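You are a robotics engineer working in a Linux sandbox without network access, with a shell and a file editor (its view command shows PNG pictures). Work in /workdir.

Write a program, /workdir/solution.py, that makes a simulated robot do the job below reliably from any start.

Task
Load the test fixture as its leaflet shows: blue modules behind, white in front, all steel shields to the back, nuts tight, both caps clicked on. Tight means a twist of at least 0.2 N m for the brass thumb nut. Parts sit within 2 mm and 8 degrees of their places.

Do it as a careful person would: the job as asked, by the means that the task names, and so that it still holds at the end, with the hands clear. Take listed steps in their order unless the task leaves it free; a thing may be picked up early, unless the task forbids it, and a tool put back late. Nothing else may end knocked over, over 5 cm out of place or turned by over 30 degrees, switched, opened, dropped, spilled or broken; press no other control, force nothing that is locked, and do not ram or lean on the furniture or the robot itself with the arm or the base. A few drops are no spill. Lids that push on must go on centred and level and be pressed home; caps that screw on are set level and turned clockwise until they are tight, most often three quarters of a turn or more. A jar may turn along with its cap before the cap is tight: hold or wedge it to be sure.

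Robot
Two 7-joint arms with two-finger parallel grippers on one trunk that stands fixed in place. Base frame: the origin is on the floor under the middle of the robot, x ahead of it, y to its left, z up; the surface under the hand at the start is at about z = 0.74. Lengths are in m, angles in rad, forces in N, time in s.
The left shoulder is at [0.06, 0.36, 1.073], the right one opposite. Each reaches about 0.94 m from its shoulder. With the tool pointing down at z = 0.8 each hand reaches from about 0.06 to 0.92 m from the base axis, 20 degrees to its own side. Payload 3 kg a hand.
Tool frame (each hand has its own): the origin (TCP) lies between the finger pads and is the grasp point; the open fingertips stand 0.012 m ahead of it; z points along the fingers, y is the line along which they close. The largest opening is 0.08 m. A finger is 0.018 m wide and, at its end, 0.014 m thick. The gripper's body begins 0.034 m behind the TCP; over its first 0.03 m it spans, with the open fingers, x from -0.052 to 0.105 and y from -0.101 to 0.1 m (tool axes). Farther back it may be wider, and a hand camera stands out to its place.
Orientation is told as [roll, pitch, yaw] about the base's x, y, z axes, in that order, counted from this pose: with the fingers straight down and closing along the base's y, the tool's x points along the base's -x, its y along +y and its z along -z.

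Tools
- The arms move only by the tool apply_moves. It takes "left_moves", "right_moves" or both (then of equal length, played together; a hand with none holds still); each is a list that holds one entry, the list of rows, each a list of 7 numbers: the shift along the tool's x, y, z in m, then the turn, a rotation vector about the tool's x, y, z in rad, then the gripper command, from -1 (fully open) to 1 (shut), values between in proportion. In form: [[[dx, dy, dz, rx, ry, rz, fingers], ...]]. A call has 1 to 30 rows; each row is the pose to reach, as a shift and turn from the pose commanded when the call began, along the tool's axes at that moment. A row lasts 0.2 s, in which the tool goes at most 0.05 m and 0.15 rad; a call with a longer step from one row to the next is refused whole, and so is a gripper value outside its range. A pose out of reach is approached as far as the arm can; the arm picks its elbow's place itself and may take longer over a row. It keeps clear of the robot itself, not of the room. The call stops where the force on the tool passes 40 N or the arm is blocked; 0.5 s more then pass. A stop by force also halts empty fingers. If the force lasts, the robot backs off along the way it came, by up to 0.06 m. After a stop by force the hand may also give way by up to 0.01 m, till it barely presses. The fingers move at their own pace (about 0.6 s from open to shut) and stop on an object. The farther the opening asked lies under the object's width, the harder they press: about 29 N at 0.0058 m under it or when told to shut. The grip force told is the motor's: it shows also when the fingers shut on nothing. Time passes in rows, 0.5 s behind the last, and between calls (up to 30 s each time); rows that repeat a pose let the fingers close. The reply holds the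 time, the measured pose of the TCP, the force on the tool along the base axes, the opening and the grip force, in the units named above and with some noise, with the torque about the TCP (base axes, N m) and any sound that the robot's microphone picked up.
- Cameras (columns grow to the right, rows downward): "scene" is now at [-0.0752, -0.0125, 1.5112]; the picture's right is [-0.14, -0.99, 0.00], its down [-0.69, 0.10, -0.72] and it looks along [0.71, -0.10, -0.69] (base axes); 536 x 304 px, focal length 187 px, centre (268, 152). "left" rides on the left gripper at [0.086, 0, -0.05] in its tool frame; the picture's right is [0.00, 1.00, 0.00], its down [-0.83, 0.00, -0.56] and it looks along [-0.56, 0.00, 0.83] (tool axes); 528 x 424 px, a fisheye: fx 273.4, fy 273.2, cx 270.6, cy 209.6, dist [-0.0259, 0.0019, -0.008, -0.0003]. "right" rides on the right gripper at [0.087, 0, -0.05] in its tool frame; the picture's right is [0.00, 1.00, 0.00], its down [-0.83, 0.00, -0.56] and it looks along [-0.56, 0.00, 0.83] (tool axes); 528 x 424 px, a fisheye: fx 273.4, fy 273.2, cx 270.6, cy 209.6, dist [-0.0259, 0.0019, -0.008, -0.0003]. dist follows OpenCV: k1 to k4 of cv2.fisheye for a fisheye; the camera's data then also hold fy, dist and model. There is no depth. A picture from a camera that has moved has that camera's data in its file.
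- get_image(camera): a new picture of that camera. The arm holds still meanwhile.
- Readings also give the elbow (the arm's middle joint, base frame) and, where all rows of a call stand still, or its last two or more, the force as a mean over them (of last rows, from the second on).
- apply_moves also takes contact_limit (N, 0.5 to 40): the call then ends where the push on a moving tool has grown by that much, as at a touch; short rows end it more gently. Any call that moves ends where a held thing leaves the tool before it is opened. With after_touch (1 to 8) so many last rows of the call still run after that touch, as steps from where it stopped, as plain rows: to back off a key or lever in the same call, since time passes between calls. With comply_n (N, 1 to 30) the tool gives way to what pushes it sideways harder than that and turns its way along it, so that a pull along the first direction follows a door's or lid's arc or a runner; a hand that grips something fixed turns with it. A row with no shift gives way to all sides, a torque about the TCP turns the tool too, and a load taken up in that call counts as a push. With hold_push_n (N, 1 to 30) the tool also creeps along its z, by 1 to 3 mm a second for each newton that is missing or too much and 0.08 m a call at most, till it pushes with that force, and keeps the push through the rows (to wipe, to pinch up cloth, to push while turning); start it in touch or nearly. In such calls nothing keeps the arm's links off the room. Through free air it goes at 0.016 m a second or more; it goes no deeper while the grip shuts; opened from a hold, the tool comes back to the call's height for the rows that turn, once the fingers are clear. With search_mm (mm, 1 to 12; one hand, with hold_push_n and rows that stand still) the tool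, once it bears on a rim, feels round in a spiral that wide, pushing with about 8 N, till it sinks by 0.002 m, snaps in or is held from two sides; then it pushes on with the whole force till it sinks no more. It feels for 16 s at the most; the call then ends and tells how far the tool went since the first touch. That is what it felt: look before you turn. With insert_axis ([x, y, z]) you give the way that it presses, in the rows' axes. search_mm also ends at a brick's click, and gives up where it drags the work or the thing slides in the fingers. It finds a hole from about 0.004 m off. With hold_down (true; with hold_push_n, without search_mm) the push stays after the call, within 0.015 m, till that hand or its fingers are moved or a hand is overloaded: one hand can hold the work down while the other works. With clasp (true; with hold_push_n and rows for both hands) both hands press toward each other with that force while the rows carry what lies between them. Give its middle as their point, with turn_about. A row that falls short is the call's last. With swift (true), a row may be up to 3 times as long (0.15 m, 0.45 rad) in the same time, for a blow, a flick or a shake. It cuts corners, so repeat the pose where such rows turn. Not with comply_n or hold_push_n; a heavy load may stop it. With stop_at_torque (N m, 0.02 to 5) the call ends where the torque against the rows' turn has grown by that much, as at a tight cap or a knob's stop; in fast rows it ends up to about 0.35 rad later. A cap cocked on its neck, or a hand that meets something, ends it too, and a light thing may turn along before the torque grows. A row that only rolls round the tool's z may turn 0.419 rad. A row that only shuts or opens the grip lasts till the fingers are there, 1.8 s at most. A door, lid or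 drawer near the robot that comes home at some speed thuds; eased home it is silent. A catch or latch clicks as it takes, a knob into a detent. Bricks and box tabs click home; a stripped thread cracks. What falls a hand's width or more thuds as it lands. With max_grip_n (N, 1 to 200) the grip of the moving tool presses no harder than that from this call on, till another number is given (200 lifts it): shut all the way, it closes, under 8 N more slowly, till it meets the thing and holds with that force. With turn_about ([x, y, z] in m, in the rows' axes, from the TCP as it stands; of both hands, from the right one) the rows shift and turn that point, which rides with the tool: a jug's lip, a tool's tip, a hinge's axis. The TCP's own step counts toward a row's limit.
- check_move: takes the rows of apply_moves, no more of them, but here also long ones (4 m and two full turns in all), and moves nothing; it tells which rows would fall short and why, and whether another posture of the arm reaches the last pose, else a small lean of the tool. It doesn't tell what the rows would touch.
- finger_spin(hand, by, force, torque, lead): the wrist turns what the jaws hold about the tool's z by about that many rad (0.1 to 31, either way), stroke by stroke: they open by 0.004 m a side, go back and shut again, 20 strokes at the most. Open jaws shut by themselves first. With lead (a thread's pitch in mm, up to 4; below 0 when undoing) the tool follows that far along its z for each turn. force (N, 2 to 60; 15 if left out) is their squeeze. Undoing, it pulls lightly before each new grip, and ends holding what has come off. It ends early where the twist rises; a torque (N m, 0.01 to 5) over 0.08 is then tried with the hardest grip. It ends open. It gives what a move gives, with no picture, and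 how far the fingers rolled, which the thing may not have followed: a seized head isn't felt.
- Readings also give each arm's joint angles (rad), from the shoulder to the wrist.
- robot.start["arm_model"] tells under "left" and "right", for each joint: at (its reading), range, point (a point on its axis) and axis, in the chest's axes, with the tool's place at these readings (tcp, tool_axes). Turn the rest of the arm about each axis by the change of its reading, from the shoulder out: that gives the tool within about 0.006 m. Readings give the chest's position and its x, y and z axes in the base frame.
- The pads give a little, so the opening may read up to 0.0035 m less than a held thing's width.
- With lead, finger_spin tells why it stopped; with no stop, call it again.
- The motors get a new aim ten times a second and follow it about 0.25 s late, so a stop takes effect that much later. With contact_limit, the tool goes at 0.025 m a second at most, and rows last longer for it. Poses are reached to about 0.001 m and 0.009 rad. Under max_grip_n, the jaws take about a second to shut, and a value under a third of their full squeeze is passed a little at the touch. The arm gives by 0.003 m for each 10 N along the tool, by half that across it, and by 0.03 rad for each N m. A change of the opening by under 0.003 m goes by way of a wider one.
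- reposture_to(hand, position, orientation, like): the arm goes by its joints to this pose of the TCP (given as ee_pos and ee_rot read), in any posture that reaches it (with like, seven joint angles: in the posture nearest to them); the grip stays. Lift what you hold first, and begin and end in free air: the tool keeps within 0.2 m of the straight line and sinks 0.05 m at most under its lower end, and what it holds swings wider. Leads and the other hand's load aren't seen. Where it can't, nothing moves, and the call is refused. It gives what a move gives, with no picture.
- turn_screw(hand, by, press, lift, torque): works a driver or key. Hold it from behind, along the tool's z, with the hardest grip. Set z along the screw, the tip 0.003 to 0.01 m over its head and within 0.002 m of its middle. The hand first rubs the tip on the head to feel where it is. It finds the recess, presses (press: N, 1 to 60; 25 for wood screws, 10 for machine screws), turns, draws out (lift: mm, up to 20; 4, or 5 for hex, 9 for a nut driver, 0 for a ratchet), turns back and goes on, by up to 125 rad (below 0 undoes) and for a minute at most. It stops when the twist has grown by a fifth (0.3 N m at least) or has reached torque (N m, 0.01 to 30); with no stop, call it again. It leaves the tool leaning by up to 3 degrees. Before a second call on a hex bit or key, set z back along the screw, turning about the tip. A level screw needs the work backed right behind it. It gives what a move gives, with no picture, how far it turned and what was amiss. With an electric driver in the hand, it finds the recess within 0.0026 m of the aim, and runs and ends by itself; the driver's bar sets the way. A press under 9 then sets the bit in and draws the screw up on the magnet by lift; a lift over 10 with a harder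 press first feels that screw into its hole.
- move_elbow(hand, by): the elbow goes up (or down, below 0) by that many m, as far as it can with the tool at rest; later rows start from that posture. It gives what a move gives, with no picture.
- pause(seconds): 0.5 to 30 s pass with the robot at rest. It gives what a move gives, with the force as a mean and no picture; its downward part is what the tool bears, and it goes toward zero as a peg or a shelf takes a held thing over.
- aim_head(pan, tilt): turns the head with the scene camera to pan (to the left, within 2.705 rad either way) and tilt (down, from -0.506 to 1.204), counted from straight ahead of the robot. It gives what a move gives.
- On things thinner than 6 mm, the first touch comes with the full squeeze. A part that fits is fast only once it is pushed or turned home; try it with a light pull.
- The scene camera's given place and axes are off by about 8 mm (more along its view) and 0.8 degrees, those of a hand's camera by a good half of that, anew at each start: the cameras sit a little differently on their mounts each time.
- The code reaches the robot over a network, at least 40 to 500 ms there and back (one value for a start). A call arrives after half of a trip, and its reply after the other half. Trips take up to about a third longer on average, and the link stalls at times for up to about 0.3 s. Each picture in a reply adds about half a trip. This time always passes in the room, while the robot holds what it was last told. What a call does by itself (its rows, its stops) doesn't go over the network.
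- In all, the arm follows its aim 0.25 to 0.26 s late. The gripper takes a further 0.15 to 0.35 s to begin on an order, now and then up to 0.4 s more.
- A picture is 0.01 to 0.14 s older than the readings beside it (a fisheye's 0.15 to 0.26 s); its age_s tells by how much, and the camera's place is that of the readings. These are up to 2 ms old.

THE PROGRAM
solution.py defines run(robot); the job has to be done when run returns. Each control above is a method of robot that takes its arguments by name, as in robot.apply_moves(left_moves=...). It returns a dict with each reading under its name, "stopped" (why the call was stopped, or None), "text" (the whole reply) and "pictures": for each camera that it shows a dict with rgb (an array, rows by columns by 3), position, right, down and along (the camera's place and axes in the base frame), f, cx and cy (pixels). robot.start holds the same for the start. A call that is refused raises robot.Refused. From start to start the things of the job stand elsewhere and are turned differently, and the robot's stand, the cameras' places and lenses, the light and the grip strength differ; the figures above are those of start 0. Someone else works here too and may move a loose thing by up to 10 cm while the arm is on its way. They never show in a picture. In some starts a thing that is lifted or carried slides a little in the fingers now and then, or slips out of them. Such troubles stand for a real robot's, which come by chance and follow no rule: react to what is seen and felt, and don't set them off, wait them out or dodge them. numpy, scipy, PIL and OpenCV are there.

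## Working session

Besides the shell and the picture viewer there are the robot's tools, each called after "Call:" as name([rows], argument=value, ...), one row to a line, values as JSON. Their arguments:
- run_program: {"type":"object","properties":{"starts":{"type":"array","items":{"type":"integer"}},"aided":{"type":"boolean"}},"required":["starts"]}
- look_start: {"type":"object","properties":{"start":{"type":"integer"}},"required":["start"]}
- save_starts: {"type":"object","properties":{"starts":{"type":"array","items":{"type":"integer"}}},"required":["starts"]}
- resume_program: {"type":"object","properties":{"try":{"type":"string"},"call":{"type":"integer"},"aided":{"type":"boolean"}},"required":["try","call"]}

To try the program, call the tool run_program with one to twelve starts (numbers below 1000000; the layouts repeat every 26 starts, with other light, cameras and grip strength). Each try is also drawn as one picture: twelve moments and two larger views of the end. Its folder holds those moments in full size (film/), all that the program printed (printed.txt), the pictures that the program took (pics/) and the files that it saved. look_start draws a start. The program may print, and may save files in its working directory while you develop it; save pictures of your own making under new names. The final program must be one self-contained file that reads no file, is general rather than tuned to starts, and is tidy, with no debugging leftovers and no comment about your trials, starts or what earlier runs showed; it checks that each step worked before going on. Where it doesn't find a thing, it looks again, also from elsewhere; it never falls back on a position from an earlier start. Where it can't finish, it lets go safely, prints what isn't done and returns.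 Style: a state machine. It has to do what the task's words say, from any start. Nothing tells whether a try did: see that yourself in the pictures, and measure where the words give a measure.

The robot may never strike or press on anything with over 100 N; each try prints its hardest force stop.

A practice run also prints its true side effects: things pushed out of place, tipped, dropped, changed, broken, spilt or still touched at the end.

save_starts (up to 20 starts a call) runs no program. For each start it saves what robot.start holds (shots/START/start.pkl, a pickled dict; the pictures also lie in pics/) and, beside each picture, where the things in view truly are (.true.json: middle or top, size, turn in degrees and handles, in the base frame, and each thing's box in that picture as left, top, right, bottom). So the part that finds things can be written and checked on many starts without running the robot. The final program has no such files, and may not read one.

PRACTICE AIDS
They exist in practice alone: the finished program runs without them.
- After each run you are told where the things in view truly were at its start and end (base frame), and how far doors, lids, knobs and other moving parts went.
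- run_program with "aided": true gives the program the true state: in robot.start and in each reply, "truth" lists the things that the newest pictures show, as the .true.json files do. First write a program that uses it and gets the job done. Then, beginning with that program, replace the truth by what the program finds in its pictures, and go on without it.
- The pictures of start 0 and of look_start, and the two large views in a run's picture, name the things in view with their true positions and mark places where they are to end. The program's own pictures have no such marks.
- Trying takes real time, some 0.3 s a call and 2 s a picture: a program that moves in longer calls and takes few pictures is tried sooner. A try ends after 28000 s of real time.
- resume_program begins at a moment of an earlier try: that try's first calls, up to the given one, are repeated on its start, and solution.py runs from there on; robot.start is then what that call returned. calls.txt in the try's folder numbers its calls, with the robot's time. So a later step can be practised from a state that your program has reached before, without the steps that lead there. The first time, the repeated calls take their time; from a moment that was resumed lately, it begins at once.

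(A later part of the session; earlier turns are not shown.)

Call:
run_program(starts=[141,142,143,144,145,146,147,148,149,150,151,152])

```text
start 141: the program ran to its end; ended at 3436 s after 1428 calls; force stops 0; side effects: none; picture: runs/040_start141/film.png
truly, at the start (base frame, m): nest bar middle [0.881, -0.394, 0.749], turned -95.0 degrees; contact bar middle [0.639, -0.366, 0.746], turned -90.0 degrees; blue sensor module middle [0.833, 0.344, 0.748], turned -76.0 degrees; blue sensor module middle [0.843, 0.304, 0.748], turned -76.0 degrees; blue sensor module middle [0.852, 0.264, 0.748], turned -76.0 degrees; blue sensor module middle [0.862, 0.224, 0.748], turned -76.0 degrees; blue sensor module middle [0.871, 0.185, 0.748], turned -76.0 degrees; nest bar middle [0.798, -0.354, 0.749], turned -96.0 degrees; contact bar middle [0.678, -0.296, 0.746], turned -89.0 degrees; white sensor module middle [0.782, 0.332, 0.748], turned 104.0 degrees; white sensor module middle [0.792, 0.292, 0.748], turned 104.0 degrees; white sensor module middle [0.802, 0.252, 0.748], turned 104.0 degrees; white sensor module middle [0.811, 0.212, 0.748], turned 104.0 degrees; white sensor module middle [0.821, 0.172, 0.748], turned 104.0 degrees; brass thumb nut middle [0.626, 0.308, 0.747], turned -103.0 degrees; brass thumb nut middle [0.709, 0.277, 0.747], turned -96.0 degrees
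truly, at the end (base frame, m): nest bar middle [0.778, -0.05, 0.763], turned -90.0 degrees; contact bar middle [0.777, -0.05, 0.777], turned -90.0 degrees; blue sensor module middle [0.848, 0.027, 0.766], turned -90.0 degrees; blue sensor module middle [0.849, -0.012, 0.766], turned -90.0 degrees; blue sensor module middle [0.849, -0.05, 0.766], turned -90.0 degrees; blue sensor module middle [0.849, -0.088, 0.766], turned -90.0 degrees; blue sensor module middle [0.85, -0.125, 0.766], turned -90.0 degrees; nest bar middle [0.849, -0.05, 0.763], turned -90.0 degrees; contact bar middle [0.849, -0.05, 0.777], turned 90.0 degrees; white sensor module middle [0.777, 0.025, 0.766], turned -90.0 degrees; white sensor module middle [0.778, -0.013, 0.766], turned -90.0 degrees; white sensor module middle [0.777, -0.05, 0.766], turned -90.0 degrees; white sensor module middle [0.777, -0.089, 0.766], turned -90.0 degrees; white sensor module middle [0.778, -0.126, 0.766], turned -90.0 degrees; brass thumb nut middle [0.777, 0.072, 0.789], turned -167.0 degrees; brass thumb nut middle [0.777, -0.172, 0.789], turned -146.0 degrees
back nest bar: sits within 0.6 mm of its place
front nest bar: sits within 0.4 mm of its place
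no. 1 blue module: sits within 1.2 mm of its place
no. 2 blue module: sits within 0.5 mm of its place
no. 3 blue module: sits within 0.3 mm of its place
no. 4 blue module: sits within 0.4 mm of its place
no. 5 blue module: the part has slid in the fingers
no. 5 blue module: sits within 0.2 mm of its place
no. 1 white module: sits within 1.0 mm of its place
no. 2 white module: sits within 0.6 mm of its place
no. 3 white module: the part has slid in the fingers
no. 3 white module: sits within 0.5 mm of its place
no. 4 white module: sits within 1.1 mm of its place
no. 5 white module: the part does not go in
no. 5 white module: the part does not go in
no. 5 white module: sits within 0.8 mm of its place
no. 1 blue module: sits within 0.6 mm of its place
no. 2 blue module: sits within 0.3 mm of its place
no. 3 blue module: sits within 0.0 mm of its place
no. 4 blue module: sits within 0.5 mm of its place
no. 5 blue module: sits within 0.6 mm of its place
no. 1 white module: sits within 0.8 mm of its place
no. 2 white module: sits within 0.2 mm of its place
no. 3 white module: sits within 0.4 mm of its place
no. 4 white module: sits within 1.0 mm of its place
no. 5 white module: sits within 0.9 mm of its place
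back contact bar: sits within 0.6 mm of its place
front contact bar: sits within 1.0 mm of its place
back right thumb nut: the part slipped out of the fingers
back right thumb nut: the part is not where it was
back right thumb nut: bears a twist of 0.26 N m
back right thumb nut: sits within 0.5 mm of its place
back left thumb nut: bears a twist of 0.35 N m
back left thumb nut: sits within 0.6 mm of its place
front right thumb nut: bears a twist of 0.33 N m
front right thumb nut: sits within 0.6 mm of its place
front left thumb nut: bears a twist of 0.33 N m
front left thumb nut: sits within 0.6 mm of its place
left red cap: sits within 0.2 mm of its place
right yellow cap: sits within 0.6 mm of its place
The fixture is loaded.

start 142: the program ran to its end; ended at 2741 s after 1293 calls; force stops 2, the hardest at 40 N; side effects: none; picture: runs/040_start142/film.png
truly, at the start (base frame, m): nest bar middle [0.906, -0.388, 0.749], turned -77.0 degrees; contact bar middle [0.74, -0.363, 0.746], turned -93.0 degrees; blue sensor module middle [0.864, 0.307, 0.748], turned -103.0 degrees; blue sensor module middle [0.855, 0.267, 0.748], turned -103.0 degrees; blue sensor module middle [0.846, 0.227, 0.748], turned -103.0 degrees; blue sensor module middle [0.837, 0.187, 0.748], turned -103.0 degrees; blue sensor module middle [0.828, 0.147, 0.748], turned -103.0 degrees; nest bar middle [0.806, -0.374, 0.749], turned -95.0 degrees; contact bar middle [0.646, -0.308, 0.746], turned -114.0 degrees; white sensor module middle [0.813, 0.318, 0.748], turned 77.0 degrees; white sensor module middle [0.804, 0.278, 0.748], turned 77.0 degrees; white sensor module middle [0.795, 0.238, 0.748], turned 77.0 degrees; white sensor module middle [0.786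, 0.198, 0.748], turned 77.0 degrees; white sensor module middle [0.777, 0.158, 0.748], turned 77.0 degrees; brass thumb nut middle [0.589, 0.316, 0.747], turned -126.0 degrees; brass thumb nut middle [0.623, 0.155, 0.747], turned -115.0 degrees
truly, at the end (base frame, m): nest bar middle [0.778, -0.051, 0.763], turned -90.0 degrees; contact bar middle [0.777, -0.05, 0.777], turned -90.0 degrees; blue sensor module middle [0.848, 0.025, 0.766], turned -90.0 degrees; blue sensor module middle [0.848, -0.013, 0.766], turned -90.0 degrees; blue sensor module middle [0.848, -0.052, 0.766], turned -90.0 degrees; blue sensor module middle [0.848, -0.09, 0.766], turned -90.0 degrees; blue sensor module middle [0.848, -0.128, 0.766], turned -90.0 degrees; nest bar middle [0.848, -0.051, 0.763], turned -90.0 degrees; contact bar middle [0.849, -0.05, 0.777], turned -90.0 degrees; white sensor module middle [0.778, 0.025, 0.766], turned -90.0 degrees; white sensor module middle [0.778, -0.013, 0.766], turned -90.0 degrees; white sensor module middle [0.778, -0.051, 0.766], turned -90.0 degrees; white sensor module middle [0.778, -0.09, 0.766], turned -90.0 degrees; white sensor module middle [0.777, -0.127, 0.766], turned -90.0 degrees; brass thumb nut middle [0.777, 0.072, 0.789], turned 179.0 degrees; brass thumb nut middle [0.849, 0.072, 0.789], turned -122.0 degrees
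back nest bar: sits within 1.1 mm of its place
front nest bar: sits within 1.0 mm of its place
no. 1 blue module: sits within 0.5 mm of its place
no. 2 blue module: sits within 0.3 mm of its place
no. 3 blue module: sits within 0.5 mm of its place
no. 4 blue module: sits within 0.6 mm of its place
no. 5 blue module: sits within 0.6 mm of its place
no. 1 white module: the part does not go in
no. 1 white module: sits within 0.6 mm of its place
no. 2 white module: sits within 0.7 mm of its place
no. 3 white module: sits within 1.3 mm of its place
no. 4 white module: the part slipped out of the fingers
no. 4 white module: sits within 0.5 mm of its place
no. 5 white module: sits within 0.6 mm of its place
no. 1 blue module: sits within 0.6 mm of its place
no. 2 blue module: sits within 0.3 mm of its place
no. 3 blue module: sits within 0.6 mm of its place
no. 4 blue module: sits within 0.5 mm of its place
no. 5 blue module: sits within 0.3 mm of its place
no. 1 white module: sits within 0.4 mm of its place
no. 2 white module: sits within 0.8 mm of its place
no. 3 white module: sits within 0.9 mm of its place
no. 4 white module: sits within 0.9 mm of its place
no. 5 white module: sits within 0.8 mm of its place
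back contact bar: sits within 0.2 mm of its place
front contact bar: sits within 0.7 mm of its place
back right thumb nut: bears a twist of 0.31 N m
back right thumb nut: sits within 1.0 mm of its place
back left thumb nut: bears a twist of 0.43 N m
back left thumb nut: sits within 0.8 mm of its place
front right thumb nut: bears a twist of 0.34 N m
front right thumb nut: sits within 1.4 mm of its place
front left thumb nut: bears a twist of 0.40 N m
front left thumb nut: sits within 0.2 mm of its place
left red cap: sits within 0.4 mm of its place
right yellow cap: sits within 1.0 mm of its place
The fixture is loaded.

start 143: the program ran to its end; ended at 2192 s after 827 calls; force stops 0; side effects: none; picture: runs/040_start143/film.png
truly, at the start (base frame, m): nest bar middle [0.91, -0.284, 0.749], turned -88.0 degrees; contact bar middle [0.767, -0.412, 0.746], turned -90.0 degrees; blue sensor module middle [0.822, 0.343, 0.748], turned -89.0 degrees; blue sensor module middle [0.823, 0.302, 0.748], turned -89.0 degrees; blue sensor module middle [0.824, 0.261, 0.748], turned -89.0 degrees; blue sensor module middle [0.825, 0.22, 0.748], turned -89.0 degrees; blue sensor module middle [0.826, 0.179, 0.748], turned -89.0 degrees; nest bar middle [0.845, -0.376, 0.749], turned -87.0 degrees; contact bar middle [0.614, -0.343, 0.746], turned -105.0 degrees; white sensor module middle [0.77, 0.342, 0.748], turned 91.0 degrees; white sensor module middle [0.771, 0.301, 0.748], turned 91.0 degrees; white sensor module middle [0.772, 0.26, 0.748], turned 91.0 degrees; white sensor module middle [0.773, 0.219, 0.748], turned 91.0 degrees; white sensor module middle [0.774, 0.178, 0.748], turned 91.0 degrees; brass thumb nut middle [0.632,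 0.327, 0.747], turned -66.0 degrees; brass thumb nut middle [0.611, 0.278, 0.747], turned -105.0 degrees
truly, at the end (base frame, m): nest bar middle [0.849, -0.05, 0.763], turned -90.0 degrees; contact bar middle [0.767, -0.412, 0.746], turned -90.0 degrees; blue sensor module middle [0.849, 0.026, 0.766], turned -90.0 degrees; blue sensor module middle [0.85, -0.012, 0.766], turned -90.0 degrees; blue sensor module middle [0.849, -0.05, 0.766], turned -90.0 degrees; blue sensor module middle [0.849, -0.088, 0.766], turned -90.0 degrees; blue sensor module middle [0.849, -0.126, 0.766], turned -90.0 degrees; nest bar middle [0.778, -0.051, 0.763], turned -90.0 degrees; contact bar middle [0.614, -0.343, 0.746], turned -105.0 degrees; white sensor module middle [0.674, 0.159, 0.744], turned 151.0 degrees; white sensor module middle [0.779, -0.027, 0.766], turned -175.0 degrees; white sensor module middle [0.777, -0.05, 0.766], turned -90.0 degrees; white sensor module middle [0.778, -0.088, 0.766], turned -90.0 degrees; white sensor module middle [0.777, -0.127, 0.766], turned -90.0 degrees; brass thumb nut middle [0.632, 0.327, 0.747], turned -66.0 degrees; brass thumb nut middle [0.611, 0.278, 0.747], turned -105.0 degrees
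back nest bar: sits within 0.7 mm of its place
front nest bar: sits within 1.1 mm of its place
no. 1 blue module: sits within 0.6 mm of its place
no. 2 blue module: sits within 0.2 mm of its place
no. 3 blue module: sits within 0.6 mm of its place
no. 4 blue module: sits within 0.9 mm of its place
no. 5 blue module: sits within 0.6 mm of its place
no. 1 white module: sits within 0.2 mm of its place
no. 2 white module: sits within 1.0 mm of its place
no. 3 white module: sits within 0.4 mm of its place
no. 4 white module: the part slipped out of the fingers
no. 4 white module: the part is not where it was
no. 4 white module: the part is not where it was
no. 4 white module: the part does not go in
no. 4 white module: the part does not go in
no. 4 white module: the part does not go in
no. 4 white module: the part slipped out of the fingers
no. 4 white module: the part slipped out of the fingers
no. 4 white module: the part seems to have been moved
no. 4 white module: the part does not go in
no. 4 white module: the part does not go in
no. 4 white module: the part does not go in
no. 4 white module: the part does not go in
no. 4 white module: the part does not go in
Not done: no. 4 white module, no. 5 white module, back contact bar, front contact bar, back right thumb nut, back left thumb nut, front right thumb nut, front left thumb nut, left red cap, right yellow cap.

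start 144: the program ran to its end; ended at 3054 s after 1164 calls; force stops 0; side effects: none; picture: runs/040_start144/film.png
truly, at the start (base frame, m): nest bar middle [0.924, -0.393, 0.749], turned -73.0 degrees; contact bar middle [0.737, -0.36, 0.746], turned -86.0 degrees; blue sensor module middle [0.827, 0.35, 0.748], turned -81.0 degrees; blue sensor module middle [0.833, 0.309, 0.748], turned -81.0 degrees; blue sensor module middle [0.839, 0.269, 0.748], turned -81.0 degrees; blue sensor module middle [0.846, 0.228, 0.748], turned -81.0 degrees; blue sensor module middle [0.852, 0.187, 0.748], turned -81.0 degrees; nest bar middle [0.813, -0.385, 0.749], turned -95.0 degrees; contact bar middle [0.624, -0.363, 0.746], turned -75.0 degrees; white sensor module middle [0.775, 0.341, 0.748], turned 99.0 degrees; white sensor module middle [0.782, 0.301, 0.748], turned 99.0 degrees; white sensor module middle [0.788, 0.26, 0.748], turned 99.0 degrees; white sensor module middle [0.794, 0.22, 0.748], turned 99.0 degrees; white sensor module middle [0.801, 0.179, 0.748], turned 99.0 degrees; brass thumb nut middle [0.653, 0.209, 0.747], turned -112.0 degrees; brass thumb nut middle [0.664, 0.3, 0.747], turned -104.0 degrees
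truly, at the end (base frame, m): nest bar middle [0.849, -0.051, 0.763], turned 90.0 degrees; contact bar middle [0.848, -0.051, 0.777], turned -90.0 degrees; blue sensor module middle [0.848, 0.025, 0.766], turned -90.0 degrees; blue sensor module middle [0.848, -0.013, 0.766], turned -90.0 degrees; blue sensor module middle [0.848, -0.051, 0.766], turned -90.0 degrees; blue sensor module middle [0.848, -0.09, 0.766], turned -90.0 degrees; blue sensor module middle [0.848, -0.128, 0.766], turned -90.0 degrees; nest bar middle [0.778, -0.05, 0.763], turned -90.0 degrees; contact bar middle [0.776, -0.051, 0.777], turned -90.0 degrees; white sensor module middle [0.778, 0.027, 0.766], turned -90.0 degrees; white sensor module middle [0.778, -0.012, 0.766], turned -90.0 degrees; white sensor module middle [0.778, -0.05, 0.766], turned -90.0 degrees; white sensor module middle [0.777, -0.088, 0.766], turned -90.0 degrees; white sensor module middle [0.778, -0.126, 0.766], turned -91.0 degrees; brass thumb nut middle [0.777, -0.173, 0.789], turned -157.0 degrees; brass thumb nut middle [0.849, 0.071, 0.789], turned -83.0 degrees
back nest bar: the part seems to have been moved
back nest bar: sits within 0.8 mm of its place
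front nest bar: sits within 0.8 mm of its place
no. 1 blue module: sits within 0.7 mm of its place
no. 2 blue module: sits within 0.8 mm of its place
no. 3 blue module: sits within 0.6 mm of its place
no. 4 blue module: sits within 0.6 mm of its place
no. 5 blue module: sits within 0.5 mm of its place
no. 1 white module: sits within 0.4 mm of its place
no. 2 white module: sits within 0.3 mm of its place
no. 3 white module: sits within 0.6 mm of its place
no. 4 white module: sits within 0.4 mm of its place
no. 5 white module: sits within 0.7 mm of its place
no. 1 blue module: sits within 0.9 mm of its place
no. 2 blue module: sits within 0.7 mm of its place
no. 3 blue module: sits within 0.7 mm of its place
no. 4 blue module: sits within 0.9 mm of its place
no. 5 blue module: sits within 0.8 mm of its place
no. 1 white module: sits within 0.5 mm of its place
no. 2 white module: sits within 0.7 mm of its place
no. 3 white module: sits within 1.0 mm of its place
no. 4 white module: sits within 0.4 mm of its place
no. 5 white module: sits within 0.3 mm of its place
back contact bar: sits within 1.1 mm of its place
front contact bar: sits within 1.3 mm of its place
back right thumb nut: bears a twist of 0.48 N m
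back right thumb nut: sits within 0.3 mm of its place
back left thumb nut: bears a twist of 0.38 N m
back left thumb nut: sits within 0.7 mm of its place
front right thumb nut: bears a twist of 0.46 N m
front right thumb nut: sits within 0.9 mm of its place
front left thumb nut: bears a twist of 0.37 N m
front left thumb nut: sits within 0.6 mm of its place
left red cap: sits within 0.9 mm of its place
right yellow cap: sits within 0.7 mm of its place
The fixture is loaded.

start 145: the program ran to its end; ended at 2642 s after 1209 calls; force stops 0; side effects: none; picture: runs/040_start145/film.png
truly, at the start (base frame, m): nest bar middle [0.917, -0.367, 0.749], turned -107.0 degrees; contact bar middle [0.621, -0.332, 0.746], turned -78.0 degrees; blue sensor module middle [0.851, 0.325, 0.748], turned -100.0 degrees; blue sensor module middle [0.844, 0.284, 0.748], turned -100.0 degrees; blue sensor module middle [0.837, 0.244, 0.748], turned -100.0 degrees; blue sensor module middle [0.83, 0.204, 0.748], turned -100.0 degrees; blue sensor module middle [0.823, 0.163, 0.748], turned -100.0 degrees; nest bar middle [0.802, -0.39, 0.749], turned -86.0 degrees; contact bar middle [0.715, -0.345, 0.746], turned -99.0 degrees; white sensor module middle [0.799, 0.334, 0.748], turned 80.0 degrees; white sensor module middle [0.793, 0.293, 0.748], turned 80.0 degrees; white sensor module middle [0.786, 0.253, 0.748], turned 80.0 degrees; white sensor module middle [0.779, 0.212, 0.748], turned 80.0 degrees; white sensor module middle [0.772, 0.172, 0.748], turned 80.0 degrees; brass thumb nut middle [0.651, 0.26, 0.747], turned -87.0 degrees; brass thumb nut middle [0.639, 0.192, 0.747], turned -83.0 degrees
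truly, at the end (base frame, m): nest bar middle [0.778, -0.05, 0.763], turned -90.0 degrees; contact bar middle [0.777, -0.051, 0.777], turned -90.0 degrees; blue sensor module middle [0.848, 0.025, 0.766], turned -90.0 degrees; blue sensor module middle [0.848, -0.013, 0.766], turned -90.0 degrees; blue sensor module middle [0.848, -0.052, 0.766], turned -90.0 degrees; blue sensor module middle [0.848, -0.09, 0.766], turned -90.0 degrees; blue sensor module middle [0.848, -0.128, 0.766], turned -90.0 degrees; nest bar middle [0.848, -0.051, 0.763], turned -90.0 degrees; contact bar middle [0.848, -0.051, 0.777], turned -90.0 degrees; white sensor module middle [0.778, 0.026, 0.766], turned -90.0 degrees; white sensor module middle [0.778, -0.012, 0.766], turned -90.0 degrees; white sensor module middle [0.777, -0.05, 0.766], turned -90.0 degrees; white sensor module middle [0.778, -0.088, 0.766], turned -90.0 degrees; white sensor module middle [0.778, -0.126, 0.766], turned -90.0 degrees; brass thumb nut middle [0.777, 0.071, 0.789], turned -123.0 degrees; brass thumb nut middle [0.777, -0.173, 0.789], turned -116.0 degrees
back nest bar: sits within 0.9 mm of its place
front nest bar: sits within 1.2 mm of its place
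no. 1 blue module: sits within 0.6 mm of its place
no. 2 blue module: sits within 0.9 mm of its place
no. 3 blue module: sits within 0.9 mm of its place
no. 4 blue module: sits within 0.3 mm of its place
no. 5 blue module: sits within 0.6 mm of its place
no. 1 white module: sits within 1.0 mm of its place
no. 2 white module: sits within 0.6 mm of its place
no. 3 white module: sits within 0.2 mm of its place
no. 4 white module: sits within 0.8 mm of its place
no. 5 white module: sits within 0.6 mm of its place
no. 1 blue module: sits within 0.9 mm of its place
no. 2 blue module: sits within 0.3 mm of its place
no. 3 blue module: sits within 0.4 mm of its place
no. 4 blue module: sits within 0.3 mm of its place
no. 5 blue module: sits within 0.6 mm of its place
no. 1 white module: sits within 0.8 mm of its place
no. 2 white module: sits within 0.5 mm of its place
no. 3 white module: sits within 0.7 mm of its place
no. 4 white module: sits within 0.6 mm of its place
no. 5 white module: sits within 1.0 mm of its place
back contact bar: sits within 1.3 mm of its place
front contact bar: sits within 0.6 mm of its place
back right thumb nut: bears a twist of 0.38 N m
back right thumb nut: sits within 0.6 mm of its place
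back left thumb nut: bears a twist of 0.39 N m
back left thumb nut: sits within 0.5 mm of its place
front right thumb nut: bears a twist of 0.32 N m
front right thumb nut: sits within 0.6 mm of its place
front left thumb nut: bears a twist of 0.30 N m
front left thumb nut: sits within 0.7 mm of its place
left red cap: sits within 0.2 mm of its place
right yellow cap: sits within 1.0 mm of its place
The fixture is loaded.

start 146: the program ran to its end; ended at 668 s after 259 calls; force stops 0; side effects: none; picture: runs/040_start146/film.png
truly, at the start (base frame, m): nest bar middle [0.944, -0.362, 0.749], turned -87.0 degrees; contact bar middle [0.744, -0.365, 0.746], turned -80.0 degrees; blue sensor module middle [0.821, 0.336, 0.748], turned -72.0 degrees; blue sensor module middle [0.834, 0.297, 0.748], turned -72.0 degrees; blue sensor module middle [0.846, 0.258, 0.748], turned -72.0 degrees; blue sensor module middle [0.859, 0.219, 0.748], turned -72.0 degrees; blue sensor module middle [0.872, 0.18, 0.748], turned -72.0 degrees; nest bar middle [0.844, -0.373, 0.749], turned -101.0 degrees; contact bar middle [0.611, -0.28, 0.746], turned -84.0 degrees; white sensor module middle [0.772, 0.32, 0.748], turned 108.0 degrees; white sensor module middle [0.784, 0.281, 0.748], turned 108.0 degrees; white sensor module middle [0.797, 0.242, 0.748], turned 108.0 degrees; white sensor module middle [0.81, 0.203, 0.748], turned 108.0 degrees; white sensor module middle [0.822, 0.164, 0.748], turned 108.0 degrees; brass thumb nut middle [0.615, 0.227, 0.747], turned -55.0 degrees; brass thumb nut middle [0.701, 0.313, 0.747], turned -84.0 degrees
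truly, at the end (base frame, m): nest bar middle [0.983, -0.431, 0.749], turned -83.0 degrees; contact bar middle [0.744, -0.365, 0.746], turned -80.0 degrees; blue sensor module middle [0.821, 0.336, 0.748], turned -72.0 degrees; blue sensor module middle [0.834, 0.297, 0.748], turned -72.0 degrees; blue sensor module middle [0.846, 0.258, 0.748], turned -72.0 degrees; blue sensor module middle [0.859, 0.219, 0.748], turned -72.0 degrees; blue sensor module middle [0.872, 0.18, 0.748], turned -72.0 degrees; nest bar middle [0.849, -0.051, 0.763], turned -90.0 degrees; contact bar middle [0.611, -0.28, 0.746], turned -84.0 degrees; white sensor module middle [0.772, 0.32, 0.748], turned 108.0 degrees; white sensor module middle [0.784, 0.281, 0.748], turned 108.0 degrees; white sensor module middle [0.797, 0.242, 0.748], turned 108.0 degrees; white sensor module middle [0.81, 0.203, 0.748], turned 108.0 degrees; white sensor module middle [0.822, 0.164, 0.748], turned 108.0 degrees; brass thumb nut middle [0.615, 0.227, 0.747], turned -55.0 degrees; brass thumb nut middle [0.701, 0.313, 0.747], turned -84.0 degrees
back nest bar: sits within 0.6 mm of its place
front nest bar: the part seems to have been moved
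front nest bar: no hand can get at the part where it lies
front nest bar: no hand can get at the part where it lies
front nest bar: no hand can get at the part where it lies
front nest bar: no hand can get at the part where it lies
front nest bar: no hand can get at the part where it lies
front nest bar: no hand can get at the part where it lies
Not done: front nest bar, no. 1 blue module, no. 2 blue module, no. 3 blue module, no. 4 blue module, no. 5 blue module, no. 1 white module, no. 2 white module, no. 3 white module, no. 4 white module, no. 5 white module, back contact bar, front contact bar, back right thumb nut, back left thumb nut, front right thumb nut, front left thumb nut, left red cap, right yellow cap.

start 147: the program ran to its end; ended at 2724 s after 1292 calls; force stops 2, the hardest at 40 N; side effects: none; picture: runs/040_start147/film.png
truly, at the start (base frame, m): nest bar middle [0.897, -0.41, 0.749], turned -89.0 degrees; contact bar middle [0.748, -0.348, 0.746], turned -94.0 degrees; blue sensor module middle [0.829, 0.305, 0.748], turned -82.0 degrees; blue sensor module middle [0.835, 0.265, 0.748], turned -82.0 degrees; blue sensor module middle [0.84, 0.224, 0.748], turned -82.0 degrees; blue sensor module middle [0.846, 0.183, 0.748], turned -82.0 degrees; blue sensor module middle [0.851, 0.143, 0.748], turned -82.0 degrees; nest bar middle [0.828, -0.384, 0.749], turned -87.0 degrees; contact bar middle [0.669, -0.359, 0.746], turned -97.0 degrees; white sensor module middle [0.778, 0.298, 0.748], turned 98.0 degrees; white sensor module middle [0.783, 0.258, 0.748], turned 98.0 degrees; white sensor module middle [0.789, 0.217, 0.748], turned 98.0 degrees; white sensor module middle [0.794, 0.176, 0.748], turned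 98.0 degrees; white sensor module middle [0.8, 0.136, 0.748], turned 98.0 degrees; brass thumb nut middle [0.608, 0.251, 0.747], turned -118.0 degrees; brass thumb nut middle [0.7, 0.278, 0.747], turned -117.0 degrees
truly, at the end (base frame, m): nest bar middle [0.778, -0.05, 0.763], turned -90.0 degrees; contact bar middle [0.849, -0.051, 0.777], turned -90.0 degrees; blue sensor module middle [0.849, 0.025, 0.766], turned -89.0 degrees; blue sensor module middle [0.849, -0.013, 0.766], turned -90.0 degrees; blue sensor module middle [0.849, -0.052, 0.766], turned -90.0 degrees; blue sensor module middle [0.849, -0.089, 0.766], turned -90.0 degrees; blue sensor module middle [0.849, -0.127, 0.766], turned -90.0 degrees; nest bar middle [0.849, -0.051, 0.763], turned -90.0 degrees; contact bar middle [0.778, -0.05, 0.777], turned -90.0 degrees; white sensor module middle [0.778, 0.026, 0.766], turned -90.0 degrees; white sensor module middle [0.778, -0.011, 0.766], turned -90.0 degrees; white sensor module middle [0.778, -0.05, 0.766], turned -90.0 degrees; white sensor module middle [0.778, -0.088, 0.766], turned -91.0 degrees; white sensor module middle [0.778, -0.126, 0.766], turned -90.0 degrees; brass thumb nut middle [0.777, -0.173, 0.789], turned -159.0 degrees; brass thumb nut middle [0.777, 0.071, 0.789], turned -166.0 degrees
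back nest bar: sits within 0.6 mm of its place
front nest bar: sits within 0.6 mm of its place
no. 1 blue module: sits within 0.7 mm of its place
no. 2 blue module: sits within 0.5 mm of its place
no. 3 blue module: sits within 1.5 mm of its place
no. 4 blue module: sits within 0.4 mm of its place
no. 5 blue module: sits within 0.2 mm of its place
no. 1 white module: the left arm stopped: stopped in row 8 (left hand): the force on the tool passed its limit at 40 N (the readings are from after the stop); the commanded pose is now the measured one
no. 1 white module: the left arm stopped: stopped in row 8 (left hand): the force on the tool passed its limit at 40 N (the readings are from after the stop); the commanded pose is now the measured one
no. 1 white module: sits within 0.3 mm of its place
no. 2 white module: sits within 0.5 mm of its place
no. 3 white module: sits within 1.0 mm of its place
no. 4 white module: sits within 0.6 mm of its place
no. 5 white module: sits within 0.6 mm of its place
no. 1 blue module: sits within 0.7 mm of its place
no. 2 blue module: sits within 0.4 mm of its place
no. 3 blue module: sits within 0.5 mm of its place
no. 4 blue module: sits within 0.5 mm of its place
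no. 5 blue module: sits within 0.7 mm of its place
no. 1 white module: sits within 0.8 mm of its place
no. 2 white module: sits within 0.8 mm of its place
no. 3 white module: sits within 0.7 mm of its place
no. 4 white module: sits within 0.8 mm of its place
no. 5 white module: sits within 0.4 mm of its place
back contact bar: sits within 0.6 mm of its place
front contact bar: sits within 0.6 mm of its place
back right thumb nut: bears a twist of 0.26 N m
back right thumb nut: sits within 0.4 mm of its place
back left thumb nut: bears a twist of 0.33 N m
back left thumb nut: sits within 0.7 mm of its place
front right thumb nut: bears a twist of 0.29 N m
front right thumb nut: sits within 0.9 mm of its place
front left thumb nut: bears a twist of 0.23 N m
front left thumb nut: sits within 0.3 mm of its place
left red cap: sits within 0.3 mm of its place
right yellow cap: sits within 0.9 mm of its place
The fixture is loaded.

start 148: the program ran to its end; ended at 2630 s after 1171 calls; force stops 0; side effects: none; picture: runs/040_start148/film.png
truly, at the start (base frame, m): nest bar middle [0.927, -0.4, 0.749], turned -85.0 degrees; contact bar middle [0.739, -0.335, 0.746], turned -89.0 degrees; blue sensor module middle [0.846, 0.328, 0.748], turned -98.0 degrees; blue sensor module middle [0.84, 0.287, 0.748], turned -98.0 degrees; blue sensor module middle [0.835, 0.247, 0.748], turned -98.0 degrees; blue sensor module middle [0.829, 0.206, 0.748], turned -98.0 degrees; blue sensor module middle [0.824, 0.166, 0.748], turned -98.0 degrees; nest bar middle [0.819, -0.391, 0.749], turned -88.0 degrees; contact bar middle [0.658, -0.4, 0.746], turned -84.0 degrees; white sensor module middle [0.794, 0.335, 0.748], turned 82.0 degrees; white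 sensor module middle [0.789, 0.294, 0.748], turned 82.0 degrees; white sensor module middle [0.783, 0.254, 0.748], turned 82.0 degrees; white sensor module middle [0.778, 0.213, 0.748], turned 82.0 degrees; white sensor module middle [0.772, 0.173, 0.748], turned 82.0 degrees; brass thumb nut middle [0.614, 0.323, 0.747], turned -92.0 degrees; brass thumb nut middle [0.632, 0.142, 0.747], turned -63.0 degrees
truly, at the end (base frame, m): nest bar middle [0.778, -0.05, 0.763], turned 90.0 degrees; contact bar middle [0.85, -0.051, 0.777], turned -90.0 degrees; blue sensor module middle [0.848, 0.026, 0.766], turned -90.0 degrees; blue sensor module middle [0.848, -0.012, 0.766], turned -90.0 degrees; blue sensor module middle [0.848, -0.051, 0.766], turned -90.0 degrees; blue sensor module middle [0.848, -0.088, 0.766], turned -90.0 degrees; blue sensor module middle [0.848, -0.126, 0.766], turned -90.0 degrees; nest bar middle [0.848, -0.05, 0.763], turned -90.0 degrees; contact bar middle [0.777, -0.05, 0.777], turned -90.0 degrees; white sensor module middle [0.778, 0.026, 0.766], turned -91.0 degrees; white sensor module middle [0.778, -0.012, 0.766], turned -90.0 degrees; white sensor module middle [0.778, -0.05, 0.766], turned -91.0 degrees; white sensor module middle [0.778, -0.088, 0.766], turned -90.0 degrees; white sensor module middle [0.777, -0.126, 0.766], turned -91.0 degrees; brass thumb nut middle [0.777, 0.071, 0.789], turned -146.0 degrees; brass thumb nut middle [0.849, 0.071, 0.789], turned -68.0 degrees
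back nest bar: the part seems to have been moved
back nest bar: sits within 1.2 mm of its place
front nest bar: sits within 1.0 mm of its place
no. 1 blue module: sits within 0.7 mm of its place
no. 2 blue module: sits within 0.9 mm of its place
no. 3 blue module: sits within 0.8 mm of its place
no. 4 blue module: sits within 0.3 mm of its place
no. 5 blue module: sits within 0.2 mm of its place
no. 1 white module: sits within 0.3 mm of its place
no. 2 white module: sits within 0.9 mm of its place
no. 3 white module: sits within 0.9 mm of its place
no. 4 white module: sits within 0.7 mm of its place
no. 5 white module: sits within 0.4 mm of its place
no. 1 blue module: sits within 0.7 mm of its place
no. 2 blue module: sits within 0.4 mm of its place
no. 3 blue module: sits within 0.8 mm of its place
no. 4 blue module: sits within 0.5 mm of its place
no. 5 blue module: sits within 0.6 mm of its place
no. 1 white module: sits within 0.8 mm of its place
no. 2 white module: sits within 0.7 mm of its place
no. 3 white module: sits within 0.9 mm of its place
no. 4 white module: sits within 0.9 mm of its place
no. 5 white module: sits within 0.5 mm of its place
back contact bar: sits within 0.5 mm of its place
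front contact bar: sits within 1.1 mm of its place
back right thumb nut: bears a twist of 0.35 N m
back right thumb nut: sits within 0.7 mm of its place
back left thumb nut: bears a twist of 0.41 N m
back left thumb nut: sits within 0.4 mm of its place
front right thumb nut: bears a twist of 0.38 N m
front right thumb nut: sits within 0.3 mm of its place
front left thumb nut: bears a twist of 0.48 N m
front left thumb nut: sits within 0.2 mm of its place
left red cap: sits within 0.8 mm of its place
right yellow cap: sits within 0.6 mm of its place
The fixture is loaded.

start 149: the program ran to its end; ended at 2624 s after 1252 calls; force stops 0; side effects: none; picture: runs/040_start149/film.png
truly, at the start (base frame, m): nest bar middle [0.893, -0.372, 0.749], turned -91.0 degrees; contact bar middle [0.753, -0.338, 0.746], turned -90.0 degrees; blue sensor module middle [0.824, 0.315, 0.748], turned -77.0 degrees; blue sensor module middle [0.833, 0.275, 0.748], turned -77.0 degrees; blue sensor module middle [0.842, 0.235, 0.748], turned -77.0 degrees; blue sensor module middle [0.851, 0.195, 0.748], turned -77.0 degrees; blue sensor module middle [0.86, 0.155, 0.748], turned -77.0 degrees; nest bar middle [0.818, -0.404, 0.749], turned -98.0 degrees; contact bar middle [0.64, -0.38, 0.746], turned -86.0 degrees; white sensor module middle [0.773, 0.304, 0.748], turned 103.0 degrees; white sensor module middle [0.782, 0.264, 0.748], turned 103.0 degrees; white sensor module middle [0.791, 0.224, 0.748], turned 103.0 degrees; white sensor module middle [0.8, 0.184, 0.748], turned 103.0 degrees; white sensor module middle [0.809, 0.144, 0.748], turned 103.0 degrees; brass thumb nut middle [0.605, 0.319, 0.747], turned -122.0 degrees; brass thumb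 nut middle [0.687, 0.275, 0.747], turned -85.0 degrees
truly, at the end (base frame, m): nest bar middle [0.85, -0.05, 0.763], turned -90.0 degrees; contact bar middle [0.85, -0.051, 0.777], turned -90.0 degrees; blue sensor module middle [0.85, 0.026, 0.766], turned -90.0 degrees; blue sensor module middle [0.85, -0.013, 0.766], turned -90.0 degrees; blue sensor module middle [0.85, -0.05, 0.766], turned -90.0 degrees; blue sensor module middle [0.85, -0.088, 0.766], turned -90.0 degrees; blue sensor module middle [0.85, -0.126, 0.766], turned -90.0 degrees; nest bar middle [0.776, -0.05, 0.763], turned -90.0 degrees; contact bar middle [0.777, -0.05, 0.777], turned -90.0 degrees; white sensor module middle [0.776, 0.025, 0.766], turned -90.0 degrees; white sensor module middle [0.776, -0.013, 0.766], turned -90.0 degrees; white sensor module middle [0.776, -0.05, 0.766], turned -90.0 degrees; white sensor module middle [0.776, -0.088, 0.766], turned -90.0 degrees; white sensor module middle [0.776, -0.126, 0.766], turned -90.0 degrees; brass thumb nut middle [0.777, 0.072, 0.789], turned -173.0 degrees; brass thumb nut middle [0.777, -0.172, 0.789], turned -115.0 degrees
back nest bar: sits within 0.9 mm of its place
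front nest bar: sits within 0.8 mm of its place
no. 1 blue module: sits within 1.2 mm of its place
no. 2 blue module: sits within 0.8 mm of its place
no. 3 blue module: sits within 0.5 mm of its place
no. 4 blue module: sits within 0.9 mm of its place
no. 5 blue module: sits within 0.8 mm of its place
no. 1 white module: sits within 0.9 mm of its place
no. 2 white module: sits within 0.6 mm of its place
no. 3 white module: the part has slid in the fingers
no. 3 white module: sits within 0.4 mm of its place
no. 4 white module: sits within 0.7 mm of its place
no. 5 white module: sits within 1.1 mm of its place
no. 1 blue module: sits within 1.2 mm of its place
no. 2 blue module: sits within 0.4 mm of its place
no. 3 blue module: sits within 0.6 mm of its place
no. 4 blue module: sits within 0.9 mm of its place
no. 5 blue module: sits within 1.1 mm of its place
no. 1 white module: sits within 0.9 mm of its place
no. 2 white module: sits within 0.3 mm of its place
no. 3 white module: sits within 0.6 mm of its place
no. 4 white module: sits within 0.7 mm of its place
no. 5 white module: sits within 0.6 mm of its place
back contact bar: sits within 0.6 mm of its place
front contact bar: sits within 0.9 mm of its place
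back right thumb nut: bears a twist of 0.33 N m
back right thumb nut: sits within 0.0 mm of its place
back left thumb nut: bears a twist of 0.27 N m
back left thumb nut: sits within 0.8 mm of its place
front right thumb nut: bears a twist of 0.26 N m
front right thumb nut: sits within 0.5 mm of its place
front left thumb nut: bears a twist of 0.27 N m
front left thumb nut: sits within 1.0 mm of its place
left red cap: sits within 0.6 mm of its place
right yellow cap: sits within 1.0 mm of its place
The fixture is loaded.

start 150: the program ran to its end; ended at 2440 s after 1056 calls; force stops 0; side effects: none; picture: runs/040_start150/film.png
truly, at the start (base frame, m): nest bar middle [0.876, -0.385, 0.749], turned -88.0 degrees; contact bar middle [0.736, -0.354, 0.746], turned -86.0 degrees; blue sensor module middle [0.823, 0.352, 0.748], turned -86.0 degrees; blue sensor module middle [0.826, 0.311, 0.748], turned -86.0 degrees; blue sensor module middle [0.829, 0.27, 0.748], turned -86.0 degrees; blue sensor module middle [0.832, 0.229, 0.748], turned -86.0 degrees; blue sensor module middle [0.835, 0.188, 0.748], turned -86.0 degrees; nest bar middle [0.787, -0.396, 0.749], turned -91.0 degrees; contact bar middle [0.645, -0.279, 0.746], turned -88.0 degrees; white sensor module middle [0.771, 0.348, 0.748], turned 94.0 degrees; white sensor module middle [0.774, 0.307, 0.748], turned 94.0 degrees; white sensor module middle [0.777, 0.266, 0.748], turned 94.0 degrees; white sensor module middle [0.78, 0.225, 0.748], turned 94.0 degrees; white sensor module middle [0.783, 0.184, 0.748], turned 94.0 degrees; brass thumb nut middle [0.639, 0.282, 0.747], turned -117.0 degrees; brass thumb nut middle [0.607, 0.178, 0.747], turned -81.0 degrees
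truly, at the end (base frame, m): nest bar middle [0.777, -0.05, 0.763], turned -90.0 degrees; contact bar middle [0.777, -0.051, 0.777], turned -90.0 degrees; blue sensor module middle [0.85, 0.027, 0.766], turned -90.0 degrees; blue sensor module middle [0.85, -0.011, 0.766], turned -90.0 degrees; blue sensor module middle [0.849, -0.049, 0.766], turned -90.0 degrees; blue sensor module middle [0.85, -0.087, 0.766], turned -90.0 degrees; blue sensor module middle [0.85, -0.125, 0.766], turned -90.0 degrees; nest bar middle [0.85, -0.05, 0.763], turned -90.0 degrees; contact bar middle [0.849, -0.05, 0.777], turned -90.0 degrees; white sensor module middle [0.777, 0.027, 0.766], turned -90.0 degrees; white sensor module middle [0.777, -0.011, 0.766], turned -90.0 degrees; white sensor module middle [0.777, -0.049, 0.766], turned -91.0 degrees; white sensor module middle [0.777, -0.087, 0.766], turned -90.0 degrees; white sensor module middle [0.776, -0.125, 0.766], turned -90.0 degrees; brass thumb nut middle [0.777, -0.172, 0.789], turned -135.0 degrees; brass thumb nut middle [0.849, -0.172, 0.789], turned -141.0 degrees
back nest bar: sits within 0.8 mm of its place
front nest bar: sits within 0.5 mm of its place
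no. 1 blue module: sits within 0.8 mm of its place
no. 2 blue module: sits within 0.7 mm of its place
no. 3 blue module: sits within 0.5 mm of its place
no. 4 blue module: sits within 0.4 mm of its place
no. 5 blue module: sits within 0.5 mm of its place
no. 1 white module: sits within 0.3 mm of its place
no. 2 white module: sits within 0.4 mm of its place
no. 3 white module: sits within 0.2 mm of its place
no. 4 white module: sits within 0.5 mm of its place
no. 5 white module: sits within 0.8 mm of its place
no. 1 blue module: sits within 0.6 mm of its place
no. 2 blue module: sits within 0.7 mm of its place
no. 3 blue module: sits within 0.7 mm of its place
no. 4 blue module: sits within 0.4 mm of its place
no. 5 blue module: sits within 0.2 mm of its place
no. 1 white module: sits within 0.3 mm of its place
no. 2 white module: sits within 0.6 mm of its place
no. 3 white module: sits within 0.3 mm of its place
no. 4 white module: sits within 0.6 mm of its place
no. 5 white module: sits within 0.7 mm of its place
back contact bar: sits within 1.0 mm of its place
front contact bar: sits within 0.5 mm of its place
back right thumb nut: bears a twist of 0.41 N m
back right thumb nut: sits within 0.5 mm of its place
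back left thumb nut: bears a twist of 0.48 N m
back left thumb nut: sits within 0.5 mm of its place
front right thumb nut: bears a twist of 0.42 N m
front right thumb nut: sits within 0.6 mm of its place
front left thumb nut: bears a twist of 0.46 N m
front left thumb nut: sits within 0.6 mm of its place
left red cap: sits within 0.7 mm of its place
right yellow cap: sits within 1.3 mm of its place
The fixture is loaded.

start 151: the program ran to its end; ended at 2853 s after 1411 calls; force stops 0; side effects: none; picture: runs/040_start151/film.png
truly, at the start (base frame, m): nest bar middle [0.891, -0.372, 0.749], turned -90.0 degrees; contact bar middle [0.727, -0.37, 0.746], turned -89.0 degrees; blue sensor module middle [0.832, 0.379, 0.748], turned -86.0 degrees; blue sensor module middle [0.835, 0.339, 0.748], turned -86.0 degrees; blue sensor module middle [0.838, 0.298, 0.748], turned -86.0 degrees; blue sensor module middle [0.841, 0.257, 0.748], turned -86.0 degrees; blue sensor module middle [0.844, 0.216, 0.748], turned -86.0 degrees; nest bar middle [0.814, -0.344, 0.749], turned -85.0 degrees; contact bar middle [0.578, -0.324, 0.746], turned -88.0 degrees; white sensor module middle [0.78, 0.376, 0.748], turned 94.0 degrees; white sensor module middle [0.783, 0.335, 0.748], turned 94.0 degrees; white sensor module middle [0.786, 0.294, 0.748], turned 94.0 degrees; white sensor module middle [0.789, 0.253, 0.748], turned 94.0 degrees; white sensor module middle [0.792, 0.212, 0.748], turned 94.0 degrees; brass thumb nut middle [0.66, 0.302, 0.747], turned -102.0 degrees; brass thumb nut middle [0.659, 0.213, 0.747], turned -82.0 degrees
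truly, at the end (base frame, m): nest bar middle [0.776, -0.051, 0.763], turned -90.0 degrees; contact bar middle [0.777, -0.05, 0.777], turned -90.0 degrees; blue sensor module middle [0.849, 0.026, 0.766], turned -90.0 degrees; blue sensor module middle [0.849, -0.051, 0.766], turned -90.0 degrees; blue sensor module middle [0.849, -0.012, 0.766], turned -90.0 degrees; blue sensor module middle [0.849, -0.088, 0.766], turned -90.0 degrees; blue sensor module middle [0.849, -0.126, 0.766], turned -90.0 degrees; nest bar middle [0.849, -0.051, 0.763], turned -90.0 degrees; contact bar middle [0.849, -0.051, 0.777], turned -90.0 degrees; white sensor module middle [0.776, 0.025, 0.766], turned -90.0 degrees; white sensor module middle [0.777, -0.013, 0.766], turned -91.0 degrees; white sensor module middle [0.776, -0.051, 0.766], turned -90.0 degrees; white sensor module middle [0.776, -0.089, 0.766], turned -90.0 degrees; white sensor module middle [0.776, -0.126, 0.766], turned -90.0 degrees; brass thumb nut middle [0.777, 0.071, 0.789], turned -153.0 degrees; brass thumb nut middle [0.777, -0.173, 0.789], turned -127.0 degrees
back nest bar: sits within 0.6 mm of its place
front nest bar: sits within 0.8 mm of its place
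no. 1 blue module: sits within 0.6 mm of its place
no. 2 blue module: sits within 0.3 mm of its place
no. 3 blue module: sits within 0.6 mm of its place
no. 4 blue module: sits within 1.0 mm of its place
no. 5 blue module: sits within 0.3 mm of its place
no. 1 white module: sits within 0.6 mm of its place
no. 2 white module: sits within 0.2 mm of its place
no. 3 white module: sits within 0.5 mm of its place
no. 4 white module: sits within 0.6 mm of its place
no. 5 white module: sits within 1.2 mm of its place
no. 1 blue module: sits within 1.0 mm of its place
no. 2 blue module: sits within 0.7 mm of its place
no. 3 blue module: sits within 0.3 mm of its place
no. 4 blue module: sits within 0.9 mm of its place
no. 5 blue module: sits within 0.6 mm of its place
no. 1 white module: sits within 0.9 mm of its place
no. 2 white module: sits within 0.3 mm of its place
no. 3 white module: sits within 0.5 mm of its place
no. 4 white module: sits within 0.8 mm of its place
no. 5 white module: sits within 0.4 mm of its place
back contact bar: sits within 0.5 mm of its place
front contact bar: sits within 0.7 mm of its place
back right thumb nut: bears a twist of 0.25 N m
back right thumb nut: sits within 0.2 mm of its place
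back left thumb nut: bears a twist of 0.23 N m
back left thumb nut: sits within 0.8 mm of its place
front right thumb nut: bears a twist of 0.23 N m
front right thumb nut: sits within 0.4 mm of its place
front left thumb nut: bears a twist of 0.23 N m
front left thumb nut: sits within 0.6 mm of its place
left red cap: sits within 0.7 mm of its place
right yellow cap: sits within 0.5 mm of its place
The fixture is loaded.

start 152: the program ran to its end; ended at 2342 s after 1102 calls; force stops 0; side effects: none; picture: runs/040_start152/film.png
truly, at the start (base frame, m): nest bar middle [0.93, -0.381, 0.749], turned -73.0 degrees; contact bar middle [0.634, -0.341, 0.746], turned -93.0 degrees; blue sensor module middle [0.836, 0.321, 0.748], turned -92.0 degrees; blue sensor module middle [0.835, 0.28, 0.748], turned -92.0 degrees; blue sensor module middle [0.833, 0.239, 0.748], turned -92.0 degrees; blue sensor module middle [0.832, 0.198, 0.748], turned -92.0 degrees; blue sensor module middle [0.83, 0.157, 0.748], turned -92.0 degrees; nest bar middle [0.815, -0.365, 0.749], turned -90.0 degrees; contact bar middle [0.714, -0.365, 0.746], turned -108.0 degrees; white sensor module middle [0.785, 0.323, 0.748], turned 88.0 degrees; white sensor module middle [0.783, 0.282, 0.748], turned 88.0 degrees; white sensor module middle [0.781, 0.241, 0.748], turned 88.0 degrees; white sensor module middle [0.78, 0.2, 0.748], turned 88.0 degrees; white sensor module middle [0.778, 0.159, 0.748], turned 88.0 degrees; brass thumb nut middle [0.601, 0.283, 0.747], turned -89.0 degrees; brass thumb nut middle [0.703, 0.254, 0.747], turned -125.0 degrees
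truly, at the end (base frame, m): nest bar middle [0.778, -0.051, 0.763], turned 90.0 degrees; contact bar middle [0.85, -0.051, 0.777], turned -90.0 degrees; blue sensor module middle [0.848, 0.024, 0.766], turned -90.0 degrees; blue sensor module middle [0.848, -0.014, 0.766], turned -90.0 degrees; blue sensor module middle [0.848, -0.052, 0.766], turned -90.0 degrees; blue sensor module middle [0.848, -0.09, 0.766], turned -90.0 degrees; blue sensor module middle [0.848, -0.128, 0.766], turned -90.0 degrees; nest bar middle [0.848, -0.051, 0.763], turned -90.0 degrees; contact bar middle [0.777, -0.051, 0.777], turned -90.0 degrees; white sensor module middle [0.778, 0.025, 0.766], turned -90.0 degrees; white sensor module middle [0.778, -0.013, 0.766], turned -90.0 degrees; white sensor module middle [0.778, -0.051, 0.766], turned -90.0 degrees; white sensor module middle [0.778, -0.089, 0.766], turned -90.0 degrees; white sensor module middle [0.778, -0.127, 0.766], turned -90.0 degrees; brass thumb nut middle [0.777, 0.071, 0.789], turned -126.0 degrees; brass thumb nut middle [0.777, -0.173, 0.789], turned -152.0 degrees
back nest bar: sits within 0.9 mm of its place
front nest bar: sits within 1.7 mm of its place
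no. 1 blue module: sits within 0.4 mm of its place
no. 2 blue module: sits within 0.5 mm of its place
no. 3 blue module: sits within 0.8 mm of its place
no. 4 blue module: sits within 0.6 mm of its place
no. 5 blue module: sits within 0.5 mm of its place
no. 1 white module: sits within 1.0 mm of its place
no. 2 white module: sits within 1.4 mm of its place
no. 3 white module: sits within 1.1 mm of its place
no. 4 white module: sits within 0.5 mm of its place
no. 5 white module: sits within 0.7 mm of its place
no. 1 blue module: sits within 0.2 mm of its place
no. 2 blue module: sits within 0.3 mm of its place
no. 3 blue module: sits within 0.9 mm of its place
no. 4 blue module: sits within 0.6 mm of its place
no. 5 blue module: sits within 0.4 mm of its place
no. 1 white module: sits within 0.7 mm of its place
no. 2 white module: sits within 0.9 mm of its place
no. 3 white module: sits within 0.8 mm of its place
no. 4 white module: sits within 0.3 mm of its place
no. 5 white module: sits within 0.7 mm of its place
back contact bar: sits within 0.7 mm of its place
front contact bar: sits within 0.5 mm of its place
back right thumb nut: bears a twist of 0.49 N m
back right thumb nut: sits within 0.6 mm of its place
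back left thumb nut: bears a twist of 0.48 N m
back left thumb nut: sits within 0.3 mm of its place
front right thumb nut: bears a twist of 0.45 N m
front right thumb nut: sits within 0.6 mm of its place
front left thumb nut: bears a twist of 0.54 N m
front left thumb nut: sits within 0.2 mm of its place
left red cap: sits within 0.7 mm of its place
right yellow cap: sits within 0.8 mm of its place
The fixture is loaded.
```

```bash
cd /workdir; ls runs/040_start143/pics | head -6; ls runs/040_start143/pics | wc -l; cat runs/040_start143/pics/$(ls runs/040_start143/pics | grep json | sed -n 20p) | head -c 900; echo; grep -v 'apply_moves$\|get_image$\|reposture_to$' runs/040_start147/calls.txt | head -5 | cut -c1-200; ls -d runs/*start120 runs/*start68 runs/*start42 runs/*start121 runs/*start117 2>/dev/null
```

```text
000_left.json
000_left.png
000_right.json
000_right.png
000_scene.json
000_scene.png
518
{"position": [0.6031, -0.0549, 0.8493], "right": [0.0001, 1.0, -0.001], "down": [0.5588, 0.0008, 0.8293], "along": [0.8293, -0.0006, -0.5588], "f": 273.4, "cx": 270.6, "cy": 209.6, "fy": 273.2, "dist": [-0.0259, 0.0019, -0.008, -0.0003], "model": "fisheye", "age_s": 0.181}
runs/032_start42
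runs/036_start117
runs/036_start120
runs/036_start121
runs/037_start68
```

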